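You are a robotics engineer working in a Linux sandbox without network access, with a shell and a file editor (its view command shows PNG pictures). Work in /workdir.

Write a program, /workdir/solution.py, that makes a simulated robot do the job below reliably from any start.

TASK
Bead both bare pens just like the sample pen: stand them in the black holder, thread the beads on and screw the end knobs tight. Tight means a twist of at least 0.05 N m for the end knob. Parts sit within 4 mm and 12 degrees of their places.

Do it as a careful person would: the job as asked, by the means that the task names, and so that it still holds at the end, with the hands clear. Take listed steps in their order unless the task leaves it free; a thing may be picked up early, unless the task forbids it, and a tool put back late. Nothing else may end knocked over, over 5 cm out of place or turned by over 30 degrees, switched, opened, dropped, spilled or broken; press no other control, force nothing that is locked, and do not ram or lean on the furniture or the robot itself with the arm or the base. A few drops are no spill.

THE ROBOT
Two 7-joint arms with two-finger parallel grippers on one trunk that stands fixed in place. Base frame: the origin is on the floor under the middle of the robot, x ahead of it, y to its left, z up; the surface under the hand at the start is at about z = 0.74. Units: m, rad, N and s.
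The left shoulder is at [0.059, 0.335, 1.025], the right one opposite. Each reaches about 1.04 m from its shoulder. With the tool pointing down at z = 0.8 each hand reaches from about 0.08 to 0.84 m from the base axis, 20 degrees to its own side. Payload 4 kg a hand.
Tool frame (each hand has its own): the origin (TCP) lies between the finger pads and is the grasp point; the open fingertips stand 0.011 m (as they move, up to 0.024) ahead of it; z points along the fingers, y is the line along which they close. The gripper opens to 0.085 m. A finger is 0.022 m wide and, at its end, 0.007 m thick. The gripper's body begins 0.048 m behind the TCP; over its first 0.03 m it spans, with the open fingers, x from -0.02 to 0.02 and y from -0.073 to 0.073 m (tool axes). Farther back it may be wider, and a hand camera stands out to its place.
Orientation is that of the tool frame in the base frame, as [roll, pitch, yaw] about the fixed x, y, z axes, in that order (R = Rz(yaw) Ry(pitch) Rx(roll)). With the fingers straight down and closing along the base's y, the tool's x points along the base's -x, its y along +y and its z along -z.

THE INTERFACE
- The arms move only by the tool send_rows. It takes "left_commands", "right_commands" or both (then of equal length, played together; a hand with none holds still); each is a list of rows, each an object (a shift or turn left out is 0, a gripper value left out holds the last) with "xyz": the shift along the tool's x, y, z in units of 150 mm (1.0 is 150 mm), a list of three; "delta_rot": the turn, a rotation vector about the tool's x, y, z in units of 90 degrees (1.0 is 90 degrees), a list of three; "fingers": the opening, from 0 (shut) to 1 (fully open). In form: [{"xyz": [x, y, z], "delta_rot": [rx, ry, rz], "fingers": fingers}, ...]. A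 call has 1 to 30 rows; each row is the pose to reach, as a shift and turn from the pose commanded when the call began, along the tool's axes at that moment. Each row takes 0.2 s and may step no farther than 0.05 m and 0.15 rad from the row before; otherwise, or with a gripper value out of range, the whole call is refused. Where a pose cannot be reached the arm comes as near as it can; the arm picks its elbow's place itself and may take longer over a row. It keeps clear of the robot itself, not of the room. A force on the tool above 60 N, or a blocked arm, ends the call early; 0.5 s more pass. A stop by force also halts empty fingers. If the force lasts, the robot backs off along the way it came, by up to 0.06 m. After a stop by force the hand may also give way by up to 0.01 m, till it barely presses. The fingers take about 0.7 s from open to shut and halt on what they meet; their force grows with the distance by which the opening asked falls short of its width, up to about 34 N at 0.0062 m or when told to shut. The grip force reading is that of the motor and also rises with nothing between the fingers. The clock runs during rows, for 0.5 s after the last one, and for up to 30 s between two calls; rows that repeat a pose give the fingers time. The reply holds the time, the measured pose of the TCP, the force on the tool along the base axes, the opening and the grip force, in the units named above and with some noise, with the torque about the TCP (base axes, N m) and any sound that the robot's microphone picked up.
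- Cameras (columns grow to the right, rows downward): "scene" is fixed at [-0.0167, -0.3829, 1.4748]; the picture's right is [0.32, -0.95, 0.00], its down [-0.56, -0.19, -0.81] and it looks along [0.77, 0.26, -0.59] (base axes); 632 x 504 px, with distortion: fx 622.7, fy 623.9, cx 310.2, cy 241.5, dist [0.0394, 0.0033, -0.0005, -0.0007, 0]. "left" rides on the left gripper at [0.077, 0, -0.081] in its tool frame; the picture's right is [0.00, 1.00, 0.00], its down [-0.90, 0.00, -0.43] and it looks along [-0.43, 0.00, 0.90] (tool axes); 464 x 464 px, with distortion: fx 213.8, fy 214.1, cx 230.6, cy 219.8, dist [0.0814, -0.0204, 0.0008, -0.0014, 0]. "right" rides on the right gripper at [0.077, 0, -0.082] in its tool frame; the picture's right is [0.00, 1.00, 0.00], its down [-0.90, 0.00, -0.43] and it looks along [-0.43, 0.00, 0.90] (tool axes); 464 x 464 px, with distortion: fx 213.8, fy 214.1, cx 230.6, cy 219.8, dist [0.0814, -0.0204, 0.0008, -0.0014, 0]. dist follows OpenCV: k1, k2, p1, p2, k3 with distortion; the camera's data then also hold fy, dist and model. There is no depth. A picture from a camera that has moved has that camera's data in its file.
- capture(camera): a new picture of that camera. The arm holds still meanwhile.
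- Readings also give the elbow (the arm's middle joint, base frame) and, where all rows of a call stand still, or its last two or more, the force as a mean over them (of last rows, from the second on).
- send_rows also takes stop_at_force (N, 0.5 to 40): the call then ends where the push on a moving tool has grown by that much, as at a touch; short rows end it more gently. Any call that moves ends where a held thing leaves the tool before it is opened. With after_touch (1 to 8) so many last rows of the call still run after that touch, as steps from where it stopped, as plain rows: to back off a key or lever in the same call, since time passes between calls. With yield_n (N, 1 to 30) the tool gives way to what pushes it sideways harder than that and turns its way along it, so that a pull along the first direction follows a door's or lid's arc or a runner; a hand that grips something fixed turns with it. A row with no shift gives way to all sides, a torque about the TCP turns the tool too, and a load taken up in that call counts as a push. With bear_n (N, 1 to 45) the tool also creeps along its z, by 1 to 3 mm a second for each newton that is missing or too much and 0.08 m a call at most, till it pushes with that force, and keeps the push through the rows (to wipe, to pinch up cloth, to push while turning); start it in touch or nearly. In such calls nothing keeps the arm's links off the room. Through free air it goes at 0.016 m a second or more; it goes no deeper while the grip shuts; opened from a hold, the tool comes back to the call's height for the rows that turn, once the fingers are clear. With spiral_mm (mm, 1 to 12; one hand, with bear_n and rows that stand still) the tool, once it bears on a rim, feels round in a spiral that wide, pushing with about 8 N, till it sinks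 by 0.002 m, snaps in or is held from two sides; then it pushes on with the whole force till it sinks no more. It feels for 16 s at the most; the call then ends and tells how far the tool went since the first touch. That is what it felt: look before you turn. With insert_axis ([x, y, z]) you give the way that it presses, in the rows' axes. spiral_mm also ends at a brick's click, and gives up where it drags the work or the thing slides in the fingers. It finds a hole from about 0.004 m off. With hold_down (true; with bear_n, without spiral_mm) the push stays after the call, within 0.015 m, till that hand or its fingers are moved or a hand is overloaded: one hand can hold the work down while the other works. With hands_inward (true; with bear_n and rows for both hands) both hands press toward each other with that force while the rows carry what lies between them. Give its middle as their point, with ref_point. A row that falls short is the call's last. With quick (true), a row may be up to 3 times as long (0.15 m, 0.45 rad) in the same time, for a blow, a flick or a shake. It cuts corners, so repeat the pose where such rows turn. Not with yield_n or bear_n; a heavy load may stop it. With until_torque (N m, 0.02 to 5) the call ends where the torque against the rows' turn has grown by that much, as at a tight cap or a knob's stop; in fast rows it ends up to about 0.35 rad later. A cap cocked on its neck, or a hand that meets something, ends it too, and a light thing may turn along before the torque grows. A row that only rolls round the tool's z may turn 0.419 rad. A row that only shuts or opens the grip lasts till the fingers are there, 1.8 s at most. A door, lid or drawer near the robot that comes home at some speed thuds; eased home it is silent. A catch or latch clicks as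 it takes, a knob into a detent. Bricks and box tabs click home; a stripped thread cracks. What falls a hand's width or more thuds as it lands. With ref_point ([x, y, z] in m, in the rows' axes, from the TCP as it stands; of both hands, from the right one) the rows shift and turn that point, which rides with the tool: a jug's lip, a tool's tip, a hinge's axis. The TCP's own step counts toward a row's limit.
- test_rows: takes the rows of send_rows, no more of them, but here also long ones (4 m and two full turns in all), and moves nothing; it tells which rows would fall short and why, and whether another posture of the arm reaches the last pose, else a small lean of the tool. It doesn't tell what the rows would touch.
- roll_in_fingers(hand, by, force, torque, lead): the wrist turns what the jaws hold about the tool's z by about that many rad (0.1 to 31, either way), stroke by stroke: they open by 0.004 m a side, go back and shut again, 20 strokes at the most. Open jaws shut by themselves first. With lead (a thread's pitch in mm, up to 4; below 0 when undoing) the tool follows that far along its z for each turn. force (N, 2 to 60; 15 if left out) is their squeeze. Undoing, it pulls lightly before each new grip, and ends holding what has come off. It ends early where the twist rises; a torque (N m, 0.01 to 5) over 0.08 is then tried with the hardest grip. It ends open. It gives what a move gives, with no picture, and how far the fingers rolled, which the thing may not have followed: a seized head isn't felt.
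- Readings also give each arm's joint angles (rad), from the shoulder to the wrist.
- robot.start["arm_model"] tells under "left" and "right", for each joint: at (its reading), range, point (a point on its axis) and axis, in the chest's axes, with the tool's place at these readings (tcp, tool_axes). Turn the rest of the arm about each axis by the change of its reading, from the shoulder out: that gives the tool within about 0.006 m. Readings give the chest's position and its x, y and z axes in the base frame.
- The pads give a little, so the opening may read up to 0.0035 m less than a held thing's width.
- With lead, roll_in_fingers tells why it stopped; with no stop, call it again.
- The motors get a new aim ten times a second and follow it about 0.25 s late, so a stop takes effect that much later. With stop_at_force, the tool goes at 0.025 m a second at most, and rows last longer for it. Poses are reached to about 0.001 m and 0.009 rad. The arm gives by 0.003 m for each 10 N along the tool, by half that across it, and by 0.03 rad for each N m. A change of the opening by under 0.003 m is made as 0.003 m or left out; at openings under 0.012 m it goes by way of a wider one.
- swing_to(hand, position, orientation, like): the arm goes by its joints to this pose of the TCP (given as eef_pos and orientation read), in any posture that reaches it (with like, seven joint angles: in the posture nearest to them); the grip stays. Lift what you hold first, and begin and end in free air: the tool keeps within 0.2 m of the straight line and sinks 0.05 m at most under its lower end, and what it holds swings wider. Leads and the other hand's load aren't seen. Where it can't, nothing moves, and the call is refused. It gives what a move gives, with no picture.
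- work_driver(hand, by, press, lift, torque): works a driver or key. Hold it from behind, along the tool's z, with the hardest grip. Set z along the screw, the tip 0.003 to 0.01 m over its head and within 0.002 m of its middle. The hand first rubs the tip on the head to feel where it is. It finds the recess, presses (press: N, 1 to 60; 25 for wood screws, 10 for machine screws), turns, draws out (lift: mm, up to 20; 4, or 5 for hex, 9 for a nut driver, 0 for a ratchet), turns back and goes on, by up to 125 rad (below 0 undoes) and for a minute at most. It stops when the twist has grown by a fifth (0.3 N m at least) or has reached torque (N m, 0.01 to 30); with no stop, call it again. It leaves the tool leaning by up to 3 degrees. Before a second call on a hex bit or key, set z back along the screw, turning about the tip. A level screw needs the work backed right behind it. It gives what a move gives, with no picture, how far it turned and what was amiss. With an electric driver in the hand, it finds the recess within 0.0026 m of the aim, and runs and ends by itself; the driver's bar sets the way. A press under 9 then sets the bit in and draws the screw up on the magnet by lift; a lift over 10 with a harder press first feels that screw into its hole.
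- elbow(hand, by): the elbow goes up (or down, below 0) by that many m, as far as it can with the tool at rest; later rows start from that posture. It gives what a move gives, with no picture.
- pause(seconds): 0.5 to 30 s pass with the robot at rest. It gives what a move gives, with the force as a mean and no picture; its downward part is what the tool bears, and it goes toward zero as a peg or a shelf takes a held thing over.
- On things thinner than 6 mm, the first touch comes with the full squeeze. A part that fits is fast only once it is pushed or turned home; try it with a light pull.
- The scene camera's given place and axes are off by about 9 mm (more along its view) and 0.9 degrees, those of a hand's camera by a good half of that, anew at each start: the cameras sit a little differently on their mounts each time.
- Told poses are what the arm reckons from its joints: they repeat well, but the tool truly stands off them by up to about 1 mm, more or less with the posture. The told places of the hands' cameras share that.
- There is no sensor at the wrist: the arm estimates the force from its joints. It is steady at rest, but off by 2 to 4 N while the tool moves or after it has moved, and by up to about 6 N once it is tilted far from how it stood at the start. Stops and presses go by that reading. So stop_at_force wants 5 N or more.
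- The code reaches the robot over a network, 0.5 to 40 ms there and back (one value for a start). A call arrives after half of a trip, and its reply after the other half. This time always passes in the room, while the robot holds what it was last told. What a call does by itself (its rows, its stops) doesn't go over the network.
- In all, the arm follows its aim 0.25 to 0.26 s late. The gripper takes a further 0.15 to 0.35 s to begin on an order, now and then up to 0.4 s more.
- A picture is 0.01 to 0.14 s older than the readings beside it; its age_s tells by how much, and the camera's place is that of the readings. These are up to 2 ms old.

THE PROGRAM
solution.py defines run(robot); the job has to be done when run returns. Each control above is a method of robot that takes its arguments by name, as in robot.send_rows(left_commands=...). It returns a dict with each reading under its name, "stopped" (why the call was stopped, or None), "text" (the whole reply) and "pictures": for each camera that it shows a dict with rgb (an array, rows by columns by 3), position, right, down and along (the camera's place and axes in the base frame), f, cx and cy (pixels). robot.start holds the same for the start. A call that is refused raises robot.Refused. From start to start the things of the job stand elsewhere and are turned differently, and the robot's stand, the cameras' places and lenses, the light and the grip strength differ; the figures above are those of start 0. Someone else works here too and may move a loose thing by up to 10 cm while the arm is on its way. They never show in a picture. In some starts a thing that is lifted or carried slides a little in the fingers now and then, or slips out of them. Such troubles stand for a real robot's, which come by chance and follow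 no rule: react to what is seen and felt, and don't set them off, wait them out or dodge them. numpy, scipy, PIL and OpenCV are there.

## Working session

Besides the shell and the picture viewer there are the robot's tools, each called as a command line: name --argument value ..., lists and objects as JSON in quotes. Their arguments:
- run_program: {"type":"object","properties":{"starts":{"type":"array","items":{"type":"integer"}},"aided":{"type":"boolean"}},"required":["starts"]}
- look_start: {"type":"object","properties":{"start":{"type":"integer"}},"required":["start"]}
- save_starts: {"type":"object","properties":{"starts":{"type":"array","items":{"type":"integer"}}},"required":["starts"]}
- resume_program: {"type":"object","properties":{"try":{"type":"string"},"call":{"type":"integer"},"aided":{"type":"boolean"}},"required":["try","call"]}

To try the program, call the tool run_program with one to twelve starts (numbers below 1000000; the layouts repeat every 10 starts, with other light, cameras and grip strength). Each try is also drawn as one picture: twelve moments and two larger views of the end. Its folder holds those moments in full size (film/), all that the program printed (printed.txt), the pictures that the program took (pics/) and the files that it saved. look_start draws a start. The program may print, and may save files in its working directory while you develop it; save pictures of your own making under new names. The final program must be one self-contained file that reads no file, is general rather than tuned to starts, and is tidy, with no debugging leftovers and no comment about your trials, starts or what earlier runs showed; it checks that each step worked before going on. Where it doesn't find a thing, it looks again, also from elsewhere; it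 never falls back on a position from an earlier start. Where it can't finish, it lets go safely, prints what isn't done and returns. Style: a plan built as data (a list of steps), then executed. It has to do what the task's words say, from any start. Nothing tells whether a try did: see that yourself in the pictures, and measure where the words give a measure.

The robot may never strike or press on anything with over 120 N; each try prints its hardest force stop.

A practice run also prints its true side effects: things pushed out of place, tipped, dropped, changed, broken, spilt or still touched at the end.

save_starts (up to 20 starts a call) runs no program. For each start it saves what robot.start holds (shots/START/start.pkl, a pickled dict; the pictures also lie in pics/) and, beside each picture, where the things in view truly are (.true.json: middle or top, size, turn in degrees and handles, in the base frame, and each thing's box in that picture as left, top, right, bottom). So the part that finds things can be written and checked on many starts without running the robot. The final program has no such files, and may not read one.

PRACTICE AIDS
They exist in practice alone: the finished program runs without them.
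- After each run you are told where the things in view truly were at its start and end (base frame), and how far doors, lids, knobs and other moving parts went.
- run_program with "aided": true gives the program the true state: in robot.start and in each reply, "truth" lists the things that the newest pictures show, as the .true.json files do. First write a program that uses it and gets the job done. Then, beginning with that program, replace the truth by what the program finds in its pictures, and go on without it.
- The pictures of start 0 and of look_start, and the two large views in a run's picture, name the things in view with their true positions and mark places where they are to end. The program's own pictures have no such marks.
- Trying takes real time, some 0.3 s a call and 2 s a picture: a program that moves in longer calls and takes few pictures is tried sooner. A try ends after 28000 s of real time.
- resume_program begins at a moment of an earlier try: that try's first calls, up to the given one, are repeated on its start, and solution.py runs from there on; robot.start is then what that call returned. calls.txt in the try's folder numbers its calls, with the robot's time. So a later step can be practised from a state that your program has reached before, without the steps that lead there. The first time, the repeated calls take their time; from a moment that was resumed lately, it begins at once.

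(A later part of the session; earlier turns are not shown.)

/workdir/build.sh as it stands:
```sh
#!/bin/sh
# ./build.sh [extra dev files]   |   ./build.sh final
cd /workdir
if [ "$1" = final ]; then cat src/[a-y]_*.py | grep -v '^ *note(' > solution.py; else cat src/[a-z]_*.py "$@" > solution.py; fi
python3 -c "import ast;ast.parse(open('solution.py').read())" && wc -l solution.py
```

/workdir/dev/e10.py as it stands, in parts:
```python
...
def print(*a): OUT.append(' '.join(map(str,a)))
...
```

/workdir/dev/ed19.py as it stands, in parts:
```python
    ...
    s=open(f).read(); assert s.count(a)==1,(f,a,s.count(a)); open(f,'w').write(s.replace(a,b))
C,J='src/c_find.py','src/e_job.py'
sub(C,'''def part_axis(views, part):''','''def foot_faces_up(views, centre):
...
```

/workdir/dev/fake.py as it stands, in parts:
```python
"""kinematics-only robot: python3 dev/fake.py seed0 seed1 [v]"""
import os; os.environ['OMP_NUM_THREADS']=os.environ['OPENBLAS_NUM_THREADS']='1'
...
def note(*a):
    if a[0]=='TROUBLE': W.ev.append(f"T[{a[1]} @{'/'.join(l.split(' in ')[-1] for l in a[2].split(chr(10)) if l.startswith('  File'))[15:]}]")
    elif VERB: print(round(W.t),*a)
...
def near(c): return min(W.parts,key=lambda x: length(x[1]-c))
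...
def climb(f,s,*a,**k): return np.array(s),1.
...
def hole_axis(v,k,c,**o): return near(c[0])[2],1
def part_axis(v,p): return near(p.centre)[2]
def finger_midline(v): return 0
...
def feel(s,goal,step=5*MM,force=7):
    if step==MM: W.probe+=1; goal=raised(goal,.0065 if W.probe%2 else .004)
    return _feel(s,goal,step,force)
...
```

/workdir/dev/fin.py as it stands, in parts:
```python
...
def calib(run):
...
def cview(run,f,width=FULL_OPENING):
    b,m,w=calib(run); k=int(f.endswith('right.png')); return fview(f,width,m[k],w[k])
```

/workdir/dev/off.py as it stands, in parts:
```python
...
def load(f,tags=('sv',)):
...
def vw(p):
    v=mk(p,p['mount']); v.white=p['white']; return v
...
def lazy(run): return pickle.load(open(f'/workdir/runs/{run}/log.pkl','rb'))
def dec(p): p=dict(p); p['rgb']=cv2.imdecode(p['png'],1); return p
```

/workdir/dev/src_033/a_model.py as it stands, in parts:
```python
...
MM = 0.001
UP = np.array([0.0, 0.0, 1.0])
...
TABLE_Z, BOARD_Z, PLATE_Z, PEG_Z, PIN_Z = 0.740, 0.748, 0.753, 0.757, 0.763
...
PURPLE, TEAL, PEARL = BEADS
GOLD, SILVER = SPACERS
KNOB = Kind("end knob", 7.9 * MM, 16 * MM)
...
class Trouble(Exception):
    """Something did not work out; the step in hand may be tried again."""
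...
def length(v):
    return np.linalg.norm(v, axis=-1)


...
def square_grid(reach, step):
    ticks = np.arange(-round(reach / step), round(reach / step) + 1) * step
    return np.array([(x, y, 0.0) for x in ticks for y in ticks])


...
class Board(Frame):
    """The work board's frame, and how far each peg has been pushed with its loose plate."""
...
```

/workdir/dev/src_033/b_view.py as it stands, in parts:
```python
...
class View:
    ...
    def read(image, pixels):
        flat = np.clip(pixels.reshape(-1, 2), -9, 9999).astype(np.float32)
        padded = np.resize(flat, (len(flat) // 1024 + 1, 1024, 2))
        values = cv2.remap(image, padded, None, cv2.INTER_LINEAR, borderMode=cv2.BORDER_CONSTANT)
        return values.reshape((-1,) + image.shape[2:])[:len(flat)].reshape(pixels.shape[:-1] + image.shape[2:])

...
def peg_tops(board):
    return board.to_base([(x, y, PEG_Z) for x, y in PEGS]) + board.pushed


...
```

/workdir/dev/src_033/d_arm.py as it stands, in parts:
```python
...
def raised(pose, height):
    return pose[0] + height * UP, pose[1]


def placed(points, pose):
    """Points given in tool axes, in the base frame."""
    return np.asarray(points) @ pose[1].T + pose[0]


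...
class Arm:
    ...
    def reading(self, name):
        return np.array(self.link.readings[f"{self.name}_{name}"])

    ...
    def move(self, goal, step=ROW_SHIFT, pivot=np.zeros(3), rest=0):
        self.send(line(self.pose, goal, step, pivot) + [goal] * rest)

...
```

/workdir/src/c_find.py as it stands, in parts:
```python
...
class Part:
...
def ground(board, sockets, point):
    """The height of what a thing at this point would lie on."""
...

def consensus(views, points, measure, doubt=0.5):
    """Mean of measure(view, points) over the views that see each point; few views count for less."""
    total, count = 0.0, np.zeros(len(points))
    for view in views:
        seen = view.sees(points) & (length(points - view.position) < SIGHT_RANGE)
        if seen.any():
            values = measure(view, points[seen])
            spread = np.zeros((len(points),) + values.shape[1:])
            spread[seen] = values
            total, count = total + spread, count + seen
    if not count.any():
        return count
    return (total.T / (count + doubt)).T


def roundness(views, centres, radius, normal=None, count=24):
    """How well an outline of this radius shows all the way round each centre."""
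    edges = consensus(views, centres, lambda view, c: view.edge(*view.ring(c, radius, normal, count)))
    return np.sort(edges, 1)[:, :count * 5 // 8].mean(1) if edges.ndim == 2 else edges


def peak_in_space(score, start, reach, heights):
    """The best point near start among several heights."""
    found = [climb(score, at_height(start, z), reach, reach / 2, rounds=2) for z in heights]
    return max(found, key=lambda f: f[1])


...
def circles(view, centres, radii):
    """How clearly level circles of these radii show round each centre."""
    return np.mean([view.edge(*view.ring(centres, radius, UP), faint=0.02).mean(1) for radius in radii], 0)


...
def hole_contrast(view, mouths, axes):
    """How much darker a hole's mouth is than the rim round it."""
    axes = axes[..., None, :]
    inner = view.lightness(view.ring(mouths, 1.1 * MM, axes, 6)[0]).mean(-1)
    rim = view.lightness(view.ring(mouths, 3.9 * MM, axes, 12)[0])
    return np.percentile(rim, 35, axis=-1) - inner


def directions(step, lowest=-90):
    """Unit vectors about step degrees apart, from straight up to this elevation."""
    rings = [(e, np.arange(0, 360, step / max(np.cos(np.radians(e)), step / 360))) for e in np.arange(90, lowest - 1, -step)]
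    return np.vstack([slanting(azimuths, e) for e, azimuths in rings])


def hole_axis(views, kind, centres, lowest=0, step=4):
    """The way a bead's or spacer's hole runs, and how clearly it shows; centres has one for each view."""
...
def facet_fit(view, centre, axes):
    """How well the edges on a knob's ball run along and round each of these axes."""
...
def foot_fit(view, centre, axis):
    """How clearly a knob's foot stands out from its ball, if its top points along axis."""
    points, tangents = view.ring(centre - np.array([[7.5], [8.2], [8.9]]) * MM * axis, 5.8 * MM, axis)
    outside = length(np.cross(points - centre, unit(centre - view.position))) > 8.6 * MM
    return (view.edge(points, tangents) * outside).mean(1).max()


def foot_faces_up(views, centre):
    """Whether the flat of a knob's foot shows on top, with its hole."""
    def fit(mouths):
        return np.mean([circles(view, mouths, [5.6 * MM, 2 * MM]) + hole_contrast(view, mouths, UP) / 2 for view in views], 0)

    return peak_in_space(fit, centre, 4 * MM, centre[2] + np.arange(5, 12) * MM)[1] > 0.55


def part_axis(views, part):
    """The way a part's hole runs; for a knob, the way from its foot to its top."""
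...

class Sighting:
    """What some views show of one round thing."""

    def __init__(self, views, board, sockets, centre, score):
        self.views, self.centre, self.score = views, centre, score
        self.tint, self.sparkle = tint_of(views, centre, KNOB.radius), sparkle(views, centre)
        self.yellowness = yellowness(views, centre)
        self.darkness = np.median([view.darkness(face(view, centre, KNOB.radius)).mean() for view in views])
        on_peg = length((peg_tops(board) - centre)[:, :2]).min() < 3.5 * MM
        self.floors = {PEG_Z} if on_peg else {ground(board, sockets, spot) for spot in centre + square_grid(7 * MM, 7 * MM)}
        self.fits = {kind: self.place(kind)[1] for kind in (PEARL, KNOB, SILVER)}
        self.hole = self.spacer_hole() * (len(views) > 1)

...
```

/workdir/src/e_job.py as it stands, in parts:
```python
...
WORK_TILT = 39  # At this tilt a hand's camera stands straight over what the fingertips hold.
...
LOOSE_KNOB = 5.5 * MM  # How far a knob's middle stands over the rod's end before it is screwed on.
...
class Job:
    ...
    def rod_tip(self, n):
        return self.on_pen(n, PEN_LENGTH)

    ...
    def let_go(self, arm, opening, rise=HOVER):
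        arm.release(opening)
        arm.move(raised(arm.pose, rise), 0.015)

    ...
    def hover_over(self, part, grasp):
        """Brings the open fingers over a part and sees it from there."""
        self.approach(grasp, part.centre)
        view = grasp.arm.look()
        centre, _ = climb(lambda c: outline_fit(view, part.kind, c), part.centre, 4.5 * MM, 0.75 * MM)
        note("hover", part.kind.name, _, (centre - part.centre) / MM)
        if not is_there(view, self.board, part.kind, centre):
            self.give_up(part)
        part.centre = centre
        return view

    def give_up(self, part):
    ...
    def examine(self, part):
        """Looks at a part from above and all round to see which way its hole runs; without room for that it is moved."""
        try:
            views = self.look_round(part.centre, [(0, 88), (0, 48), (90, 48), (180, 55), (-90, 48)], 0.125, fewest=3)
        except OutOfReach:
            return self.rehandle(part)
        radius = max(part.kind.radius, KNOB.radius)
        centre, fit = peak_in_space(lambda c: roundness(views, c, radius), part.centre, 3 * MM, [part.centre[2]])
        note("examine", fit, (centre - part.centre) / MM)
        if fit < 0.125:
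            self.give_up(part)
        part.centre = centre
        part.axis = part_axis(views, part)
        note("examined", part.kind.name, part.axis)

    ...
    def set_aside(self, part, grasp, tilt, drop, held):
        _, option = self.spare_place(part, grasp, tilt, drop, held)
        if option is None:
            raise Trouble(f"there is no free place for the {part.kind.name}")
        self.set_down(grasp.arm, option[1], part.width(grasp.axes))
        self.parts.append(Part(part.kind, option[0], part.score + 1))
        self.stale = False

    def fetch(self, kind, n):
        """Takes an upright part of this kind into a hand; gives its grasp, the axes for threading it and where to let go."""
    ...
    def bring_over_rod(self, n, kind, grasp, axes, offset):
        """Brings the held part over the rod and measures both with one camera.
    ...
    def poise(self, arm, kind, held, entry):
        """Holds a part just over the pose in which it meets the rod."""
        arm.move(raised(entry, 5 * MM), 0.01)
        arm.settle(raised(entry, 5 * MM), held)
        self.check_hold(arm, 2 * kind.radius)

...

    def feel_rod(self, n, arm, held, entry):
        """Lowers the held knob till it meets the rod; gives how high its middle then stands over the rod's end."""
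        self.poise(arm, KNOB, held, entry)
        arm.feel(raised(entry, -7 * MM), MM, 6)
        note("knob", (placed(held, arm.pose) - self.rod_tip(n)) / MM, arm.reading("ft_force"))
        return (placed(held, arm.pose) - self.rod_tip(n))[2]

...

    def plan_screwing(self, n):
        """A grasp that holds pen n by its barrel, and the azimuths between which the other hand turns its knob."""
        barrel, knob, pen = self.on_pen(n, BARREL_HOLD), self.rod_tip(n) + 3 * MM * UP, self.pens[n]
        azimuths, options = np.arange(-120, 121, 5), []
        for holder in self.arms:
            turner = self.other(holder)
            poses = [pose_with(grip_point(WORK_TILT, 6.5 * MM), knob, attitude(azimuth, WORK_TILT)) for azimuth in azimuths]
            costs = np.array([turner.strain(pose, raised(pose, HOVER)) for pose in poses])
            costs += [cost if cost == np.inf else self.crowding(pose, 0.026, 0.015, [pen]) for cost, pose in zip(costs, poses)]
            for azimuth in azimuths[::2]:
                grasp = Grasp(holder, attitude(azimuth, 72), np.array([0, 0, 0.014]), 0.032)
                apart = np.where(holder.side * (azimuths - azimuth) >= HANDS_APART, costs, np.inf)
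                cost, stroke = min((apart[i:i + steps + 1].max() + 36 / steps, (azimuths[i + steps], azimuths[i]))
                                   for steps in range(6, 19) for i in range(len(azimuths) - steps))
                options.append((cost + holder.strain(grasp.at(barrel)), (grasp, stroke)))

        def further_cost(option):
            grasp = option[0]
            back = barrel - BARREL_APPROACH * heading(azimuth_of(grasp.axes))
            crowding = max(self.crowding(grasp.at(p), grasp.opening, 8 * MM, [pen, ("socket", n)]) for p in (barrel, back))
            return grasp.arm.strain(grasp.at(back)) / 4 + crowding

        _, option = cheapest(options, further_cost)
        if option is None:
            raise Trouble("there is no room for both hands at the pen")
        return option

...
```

```bash
cd /workdir; cut -c1-230 runs/034_start45/notes.txt | grep -v stroke | head -130
```

```text
 969.3 #0 STEP restore
1003.0 #14 pegs 0
1003.0 #14 stock [('end kn', 0.25, 0.631, -0.01, 0.761), ('end kn', 0.06, 0.768, -0.213, 0.756), ('other ', 0.37, 0.678, -0.241, 0.765), ('other ', 0.33, 0.684, 0.122, 0.765), ('other ', 0.0, 0.566, -0.221, 0.765)] 0 [[0.737, -0.0
1017.3 #17 STEP put the end knob on pen 1
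1038.9 #22 examine 0.23 [0. 0. 0.]
1038.9 #22 examined end knob [0. 0. 1.]
1038.9 #22 grasp end knob right 44 0.02 0.0238
1042.7 #23 hover end knob 0.437 [-0.67  1.17  0.  ]
1060.3 #27 rod 0 0.008 0.55 [5.56 0.06 0.  ]
1063.5 #28 held 0.33 [ 0.5  -0.35  0.  ]
1068.2 #28 knob [-2.15  3.65 12.54] [ 0.2 -2.9 -0.2]
1072.5 #28 knob [ 0.77  0.36 13.13] [ 0.4 -0.7  1. ]
1081.5 #32 rod 0 0.008 0.72 [ 5.33 -1.56  0.  ]
1084.5 #33 held 0.34 [ 0.2  -0.25  0.  ]
1087.6 #33 knob [-2.4   3.94 12.83] [ 0.7 -0.3 -0.9]
1092.7 #33 knob [ 1.21 -1.06 13.49] [-0.3 -1.2 -0.6]
1101.7 #37 rod 0 0.008 0.7 [ 5.11 -2.28  0.  ]
1104.8 #38 held 0.34 [ 0.2  -0.35  0.  ]
1108.0 #38 knob [-1.37  3.88 12.77] [ 0.4  0.3 -0.5]
1112.5 #38 knob [ 1.21  0.58 12.87] [-1.4  1.8 -0.1]
1121.5 #42 rod 0 0.008 0.66 [ 1.78 -1.89  0.  ]
1124.6 #43 held 0.36 [ 0.2 -0.3  0. ]
1128.5 #43 knob [-2.54  2.44 12.64] [ 0.7 -1.5  0.7]
1133.0 #43 knob [-1.12 -0.63 12.79] [ 0.9 -0.6  0.3]
1141.4 #47 rod 0 0.008 0.67 [ 4.22 -3.33  0.  ]
1144.2 #48 held 0.35 [ 0.   -0.35  0.  ]
1147.1 #48 knob [-3.1   4.68 12.22] [ 0.5 -1.1  1.1]
1152.4 #48 knob [-0.41  1.66 13.44] [ 0.9 -2.1  1.5]
1161.4 #52 rod 0 0.008 0.67 [ 4.78 -2.17  0.  ]
1164.2 #53 held 0.34 [ 0.  -0.2  0. ]
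1169.2 #53 knob [-1.6   1.4  14.81] [1.4 0.  1.1]
1174.5 #53 knob [ 1.78 -1.16 14.69] [ 0.3 -0.4  2.6]
1185.0 #53 TROUBLE the end knob does not go onto the rod carry_out/call/put_on_knob
1214.2 #58 examine 0.247 [-1.5 -1.   0. ]
1214.2 #58 examined end knob [-0. -0. -1.]
1214.2 #58 rehandle right 24 65 (np.int64(-35), np.float64(0.006891653850756642), array([-0.91,  0.  ,  0.42]))
1249.3 #59 hover end knob 0.723 [ 1.42 -0.42  0.  ]
1286.0 #64 examine 0.284 [-1.  1.  0.]
1286.0 #64 examined end knob [-0.85  0.53  0.03]
1286.0 #64 rehandle right -31.9 55 (np.int64(-30), np.float64(0.00580444038128339), array([-0.54,  0.  , -0.84]))
1293.2 #65 hover end knob 0.366 [ 2.   -1.58  0.  ]
1328.9 #70 examine 0.244 [ 0.  -0.5  0. ]
1328.9 #70 examined end knob [0. 0. 1.]
1328.9 #70 grasp end knob right 20 0.03 0.0238
1332.9 #71 hover end knob 0.466 [-0.33 -0.17  0.  ]
1352.4 #75 rod 0 0.008 0.72 [ 4.78 -2.78  0.  ]
1355.4 #76 held 0.61 [-1.1  -0.35  0.  ]
1359.4 #76 knob [-1.13  3.43  7.55] [ 1.6 -0.9  0.1]
1363.7 #76 knob [0.35 0.75 4.93] [ 0.4 -0.1  2.6]
1372.7 #79 sits end knob 0.246 0.0143
1372.7 #79 STEP screw the end knob of pen 1 tight
1372.7 #79 screw left -50 (np.int64(90), np.int64(0))
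1379.3 #80 barrel 0.495 [ 1.15  0.96 -0.  ]
1386.9 #81 knob on pen 0.667 [-0.58 -0.33  2.5 ]
1611.1 #108 STEP put the end knob on pen 2
1634.6 #112 examine 0.231 [ 4. -2.  0.]
1634.6 #112 examined end knob [0. 0. 1.]
1634.6 #112 grasp end knob right 44 0.09 0.0238
1639.0 #113 hover end knob 0.376 [-0.08  0.5   0.  ]
1656.7 #117 rod 1 0.008 0.57 [ 2.44 -5.    0.  ]
1659.5 #118 held 0.56 [-0.8 -0.2  0. ]
1665.7 #118 knob [0.33 0.48 5.43] [0.4 1.6 3. ]
1672.2 #118 knob [ 2.74 -3.15 10.74] [0.  0.4 0.5]
1679.3 #119 TROUBLE the right arm fell short of its goal carry_out/call/put_on_knob/_bor2/bring_over_rod/look_past_load/go/travel
1728.6 #133 pegs 0
1728.6 #133 stock [('end kn', 0.16, 0.772, -0.221, 0.756), ('other ', 0.36, 0.678, -0.241, 0.765), ('other ', 0.32, 0.685, 0.122, 0.765), ('other ', 0.31, 0.784, -0.208, 0.756), ('other ', 0.25, 0.8, -0.191, 0.756), ('other ', 0.0
1760.5 #137 examine 0.105 [-2. -1.  0.]
1760.5 #137 TROUBLE the end knob is no longer where it was carry_out/call/put_on_knob/fetch/examine/give_up
1800.9 #151 pegs 0
1800.9 #151 stock [('other ', 0.34, 0.678, -0.241, 0.765), ('other ', 0.31, 0.685, 0.122, 0.765), ('other ', 0.0, 0.566, -0.221, 0.765)] 1 [[0.736, -0.088, 0.792], [0.816, -0.099, 0.792]]
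1840.7 #165 pegs 0
1840.7 #165 stock [('end kn', 0.06, 0.803, -0.192, 0.756), ('other ', 0.35, 0.679, -0.241, 0.765), ('other ', 0.32, 0.684, 0.122, 0.765), ('other ', 0.3, 0.784, -0.208, 0.756), ('other ', 0.0, 0.566, -0.221, 0.765)] 1 [[0.736, -0.
1865.0 #168 examine 0.169 [-3.   1.5  0. ]
1865.0 #168 examined end knob [0. 0. 1.]
1865.0 #168 grasp end knob right 52 0.73 0.0238
1867.2 #169 hover end knob 0.482 [-1.17 -0.33  0.  ]
1884.9 #173 rod 1 0.008 0.1 [1.5  5.17 0.  ]
1884.9 #173 TROUBLE the holder is no longer where it was carry_out/call/put_on_knob/_bor2/bring_over_rod/lose_holder
1939.8 #187 pegs 0
1939.8 #187 stock [('other ', 0.31, 0.678, -0.242, 0.765), ('other ', 0.25, 0.783, -0.207, 0.756), ('other ', 0.23, 0.685, 0.123, 0.765), ('other ', 0.0, 0.566, -0.221, 0.765)] 1 [[0.737, -0.086, 0.792], [0.814, -0.097, 0.792]]
1993.5 #204 pegs 0
1993.5 #204 stock [('end kn', 0.05, 0.801, -0.191, 0.756), ('other ', 0.37, 0.678, -0.241, 0.765), ('other ', 0.32, 0.685, 0.123, 0.765), ('other ', 0.3, 0.78, -0.207, 0.76), ('other ', 0.0, 0.566, -0.221, 0.765)] 1 [[0.738, -0.08
2016.8 #207 examine 0.176 [-0.5  0.   0. ]
2016.8 #207 examined end knob [-0.37 -0.59 -0.72]
2016.8 #207 rehandle right 226 -45 (np.int64(65), np.float64(0.010621486705426564), array([ 0.99, -0.14,  0.03]))
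2029.1 #208 hover end knob 0.301 [4.08 4.58 0.  ]
2040.6 #208 STOPPED stopped in row 28 (right hand): the held thing left the tool; the commanded pose is now the measured one
2040.6 #208 TROUBLE the right arm stopped: stopped in row 28 (right hand): the held thing left the tool; the commanded pose is now the measured one carry_out/call/put_on_knob/fetch/rehandle/set_aside/set_down/go/travel/send
2091.5 #222 pegs 0
2091.5 #222 stock [('end kn', 0.15, 0.623, -0.356, 0.761), ('other ', 0.37, 0.679, -0.241, 0.765), ('other ', 0.36, 0.653, -0.323, 0.761), ('other ', 0.31, 0.685, 0.122, 0.765), ('other ', 0.26, 0.636, -0.342, 0.761), ('other ', 0
2122.2 #227 examine 0.224 [0. 0. 0.]
2122.2 #227 examined end knob [-0.67 -0.74  0.03]
2122.2 #227 rehandle right 48.1 65 (np.int64(-20), np.float64(0.0027019936154373597), array([-0.39,  0.  , -0.92]))
2127.1 #228 hover end knob 0.486 [ 0. -1.  0.]
2165.3 #233 examine 0.192 [ 3.  -1.5  0. ]
2165.3 #233 examined end knob [-0.91 -0.41  0.03]
2165.3 #233 rehandle right 24.1 65 (np.int64(-20), np.float64(0.0036014755362110797), array([-0.39, -0.  , -0.92]))
2171.5 #234 hover end knob 0.426 [-0.83 -1.    0.  ]
2205.6 #239 examine 0.227 [ 0. -1.  0.]
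2205.6 #239 examined end knob [-0.99 -0.02  0.1 ]
2205.6 #239 rehandle right 181 -35 (np.int64(50), np.float64(0.009264031728971698), array([ 0.75, -0.  , -0.66]))
2211.0 #240 hover end knob 0.505 [3.   0.75 0.  ]
2271.9 #245 examine 0.218 [-1.  0.  0.]
2271.9 #245 examined end knob [0. 0. 1.]
2271.9 #245 grasp end knob right 44 0.02 0.0238
2283.2 #246 hover end knob 0.536 [-0.33 -0.58  0.  ]
2303.8 #250 rod 1 0.008 0.15 [-4.61  4.17  0.  ]
2303.8 #250 TROUBLE the holder is no longer where it was carry_out/call/put_on_knob/_bor2/bring_over_rod/lose_holder
2360.0 #264 pegs 5.16
2360.0 #264 stock [('end kn', 0.28, 0.699, 0.044, 0.761), ('other ', 0.5, 0.653, -0.165, 0.756), ('other ', 0.32, 0.573, -0.17, 0.76), ('other ', 0.32, 0.563, -0.148, 0.76), ('other ', 0.25, 0.685, 0.124, 0.765), ('other ', 0.0, 0
2415.8 #272 examine 0.236 [-1.  0.  0.]
2415.8 #272 examined end knob [0. 0. 1.]
2415.8 #272 grasp end knob right 44 0.01 0.0238
2425.6 #273 hover end knob 0.513 [-0.25  0.25  0.  ]
2445.7 #277 rod 1 0.008 0.15 [-6.06  3.67  0.  ]
2445.7 #277 TROUBLE the holder is no longer where it was carry_out/call/put_on_knob/_bor2/bring_over_rod/lose_holder
2503.1 #291 pegs 5.16
2503.1 #291 stock [('end kn', 0.26, 0.698, 0.043, 0.761), ('other ', 0.49, 0.653, -0.165, 0.756), ('other ', 0.22, 0.685, 0.124, 0.765), ('other ', 0.0, 0.565, -0.218, 0.765)] 1 [[0.739, -0.086, 0.792], [0.818, -0.1, 0.792]]
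2606.9 #323 pegs 5.16
2606.9 #323 stock [('end kn', 0.27, 0.698, 0.044, 0.761), ('other ', 0.48, 0.653, -0.165, 0.756), ('other ', 0.3, 0.684, 0.122, 0.765), ('other ', 0.0, 0.565, -0.218, 0.765)] 1 [[0.739, -0.087, 0.792], [0.818, -0.099, 0.792]]
2663.1 #331 examine 0.0687 [-0.5  0.5  0. ]
2663.1 #331 TROUBLE the end knob is no longer where it was carry_out/call/put_on_knob/fetch/examine/give_up
2704.4 #345 pegs 5.16
2704.4 #345 stock [('end kn', 0.31, 0.717, 0.098, 0.761), ('other ', 0.5, 0.653, -0.165, 0.756), ('other ', 0.32, 0.685, 0.122, 0.765), ('other ', 0.0, 0.565, -0.218, 0.765)] 1 [[0.739, -0.087, 0.792], [0.818, -0.1, 0.792]]
2747.1 #350 examine 0.242 [-2. -2.  0.]
2747.1 #350 examined end knob [0. 0. 1.]
2747.1 #350 grasp end knob right 44 0.02 0.0238
2755.9 #351 hover end knob 0.47 [ 0.   -0.67  0.  ]
2775.8 #355 rod 1 0.008 0.16 [-6.94  3.06  0.  ]
2775.8 #355 TROUBLE the holder is no longer where it was carry_out/call/put_on_knob/_bor2/bring_over_rod/lose_holder
```

```bash
cd /workdir && cat > dev/ed20.py <<'E'
def sub(f,a,b):
    s=open(f).read(); assert s.count(a)==1,(f,a,s.count(a)); open(f,'w').write(s.replace(a,b))
C,J='src/c_find.py','src/e_job.py'
s=open(C).read(); a=s.index('def foot_faces_up'); b=s.index('class Sighting')
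s=s[:a]+'''def upturned_foot(views, centre):
    """The middle of a knob's foot where that shows on top, with its hole; else None."""
    def fit(mouths):
        return np.mean([circles(view, mouths, [5.6 * MM, 2 * MM]) + hole_contrast(view, mouths, UP) / 2 for view in views], 0)

    mouth, best = peak_in_space(fit, centre, 4 * MM, centre[2] + np.arange(1, 14) * MM)
    return mouth if best > 0.55 else None


def part_pose(views, kind, centre):
    """A part's middle and the way its hole runs; for a knob, the way from its foot to its top."""
    if kind is not KNOB:
        centres = [climb(lambda c: roundness([view], c, kind.radius), centre, 3 * MM, 0.75 * MM)[0] for view in views]
        return centre, hole_axis(views, kind, centres)[0]
    foot = upturned_foot(views, centre)
    if foot is not None:
        return foot - kind.height / 2 * UP, -UP
    axes = directions(4, 0)
    axis = axes[np.argmax(sum(facet_fit(view, centre, axes) for view in views))]
    if axis[2] > 0.8:
        return centre, UP
    return centre, max((axis, -axis), key=lambda way: sum(foot_fit(view, centre, way) for view in views))


'''+s[b:]
open(C,'w').write(s)
sub(C,'''def consensus(''','''def floors_near(board, sockets, point):
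    """The heights on which a part seen near this point may stand."""
    if length((peg_tops(board) - point)[:, :2]).min() < 3.5 * MM:
        return {PEG_Z}
    return {ground(board, sockets, spot) for spot in point + square_grid(7 * MM, 7 * MM)}


def consensus(''')
sub(C,'''        on_peg = length((peg_tops(board) - centre)[:, :2]).min() < 3.5 * MM
        self.floors = {PEG_Z} if on_peg else {ground(board, sockets, spot) for spot in centre + square_grid(7 * MM, 7 * MM)}
''','''        self.floors = floors_near(board, sockets, centre)
''')
sub(J,'''        centre, fit = peak_in_space(lambda c: roundness(views, c, radius), part.centre, 3 * MM, [part.centre[2]])
''','''        heights = [floor + part.kind.height / 2 for floor in floors_near(self.board, self.sockets, part.centre)]
        centre, fit = peak_in_space(lambda c: roundness(views, c, radius), part.centre, 3 * MM, [part.centre[2]] + heights)
''')
sub(J,'''        part.centre = centre
        part.axis = part_axis(views, part)
''','''        part.centre, part.axis = part_pose(views, part.kind, centre)
''')
s=open(J).read(); a=s.index('    def feel_rod'); b=s.index('    def plan_screwing')
s=s[:a]+'''    def sinks_onto_rod(self, n, arm, held, entry):
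        """Feels the rod's end with the rim of the held knob's foot, then with its middle; tells whether the knob has sunk.

        A knob that has sunk holds on to the rod and must not be lifted again.
        """
        highest = LOOSE_KNOB + 0.8 * MM
        for pose in ((entry[0] - 4.2 * MM * entry[1][:, 1], entry[1]), entry):
            self.poise(arm, KNOB, held, pose)
            arm.feel(raised(pose, -7 * MM), MM, 6)
            height = (placed(held, arm.pose) - self.rod_tip(n))[2]
            note("knob", (placed(held, arm.pose) - self.rod_tip(n)) / MM, arm.reading("ft_force"))
            if 2.5 * MM < height < highest:
                return True
            highest = max(highest, height - 1.6 * MM)
            arm.move(raised(arm.pose, 5 * MM), 0.01)
        return False

    def put_on_knob(self, n):
        grasp, axes, _ = self.fetch(KNOB, n)
        arm = grasp.arm
        for offset in ((0, 0), (0, 0), (1.3, 0), (-1.3, 0), (0, 1.3), (0, -1.3)):
            if self.sinks_onto_rod(n, arm, *self.bring_over_rod(n, KNOB, grasp, axes, offset)):
                self.pens[n].stack.append(KNOB)
                self.pens[n].turned = 0
                self.let_go(arm, 2 * KNOB.radius + 8 * MM)
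                self.stale = False
                return
        self.set_aside(Part(KNOB, self.rod_tip(n), 0), grasp, WORK_TILT, 0, UP @ grasp.axes)
        raise Trouble("the end knob does not go onto the rod")

'''+s[b:]
open(J,'w').write(s)
sub('dev/fake.py',"def part_axis(v,p): return near(p.centre)[2]","def part_pose(v,k,c): return c,near(c)[2]")
E
python3 dev/ed20.py && cat > dev/t3.py <<'E'
exec(open('/workdir/dev/fin.py').read())
S=pickle.load(open('/workdir/dev/exam033.pkl','rb'))
K={**{k:KNOB for k in [0,1,3,4,7,8,10,12,17,18,23,32,33,38,39,42,43,45,11,40,41,*range(24,31)]},**{k:TEAL for k in (2,6,13,22,14,34,35,37)},**{k:PEARL for k in (5,9,15,19,20,36,44)},**{k:GOLD for k in (16,21,31)}}
def ex(V,b,kind,c):
    F=floors_near(b,None,c); r=max(kind.radius,KNOB.radius)
    fits={round(f,3):round(peak_in_space(lambda c: roundness(V,c,r),c,3*MM,[f+kind.height/2])[1],2) for f in F}
    c2,fit=peak_in_space(lambda c: roundness(V,c,r),c,3*MM,[c[2]]+[f+kind.height/2 for f in F])
    return fits,c,*part_pose(V,kind,c2)
for k,kind in K.items():
    run,F,c=S[k]; V=[cview(run,f) for f in F]; r=ex(V,calib(run)[0],kind,c)
    if len(r[0])>1 or (kind is KNOB and r[3][2]<.9): print(k,kind.name,*r)
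L=lazy('034_start45'); V=[vw(dec(p)) for p in L[17:22]]
print(*ex(V,Board(*L[17]['board']),KNOB,np.array([.631,-.01,.761])))
E
python3 dev/t3.py
```

```text
4 end knob {0.748: 0.18, 0.74: 0.13} [ 0.824 -0.244  0.758] [ 0.825 -0.245  0.756] [0. 0. 1.]
11 end knob {0.74: 0.19} [0.506 0.078 0.749] [0.505 0.078 0.749] [ 0.997  0.072 -0.035]
40 end knob {0.753: 0.25} [ 0.702 -0.264  0.76 ] [ 0.703 -0.263  0.761] [-0.914  0.262  0.309]
41 end knob {0.753: 0.18} [0.628 0.078 0.763] [0.628 0.078 0.763] [-0.876 -0.449  0.174]
24 end knob {0.753: 0.22, 0.748: 0.23} [ 0.631 -0.01   0.754] [ 0.631 -0.01   0.755] [-0. -0. -1.]
25 end knob {0.753: 0.26, 0.748: 0.27} [ 0.63  -0.01   0.755] [ 0.631 -0.01   0.755] [-0. -0. -1.]
26 end knob {0.753: 0.24, 0.748: 0.29} [ 0.631 -0.01   0.754] [ 0.631 -0.01   0.755] [-0. -0. -1.]
27 end knob {0.748: 0.25} [ 0.631 -0.008  0.756] [ 0.631 -0.008  0.755] [-0. -0. -1.]
28 end knob {0.748: 0.24} [ 0.632 -0.008  0.756] [ 0.632 -0.009  0.755] [-0. -0. -1.]
29 end knob {0.748: 0.26} [ 0.632 -0.008  0.757] [ 0.632 -0.009  0.755] [-0. -0. -1.]
30 end knob {0.748: 0.27} [ 0.633 -0.008  0.756] [ 0.633 -0.008  0.755] [-0. -0. -1.]
{0.753: 0.23, 0.748: 0.24} [ 0.631 -0.01   0.761] [ 0.631 -0.01   0.755] [-0. -0. -1.]
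```

```bash
cd /workdir && python3 dev/fake.py 2 4 && ./build.sh final && awk 'length>132' solution.py | head; grep -n "note(" solution.py | head -3; python3 -m pyflakes solution.py 2>&1 | head; cp solution.py dev/solution_035.py; df -h /workdir | tail -1
```

```text
2 OK t=854 pics=190 re=1 elb=1 ey=0.48 ez=0.98 cpu=70 flip[l [39, 21, 51, 114, 126, -37, -122] screw_tight/park]
3 OK t=869 pics=192 re=2 elb=2 ey=0.48 ez=0.99 cpu=81 flip[l [1, 29, 20, 101, 122, -25, -110] screw_tight/park]
2305 solution.py
python3.13: No module named pyflakes
/dev/vda        252G  3.6G   78G   5% /
```

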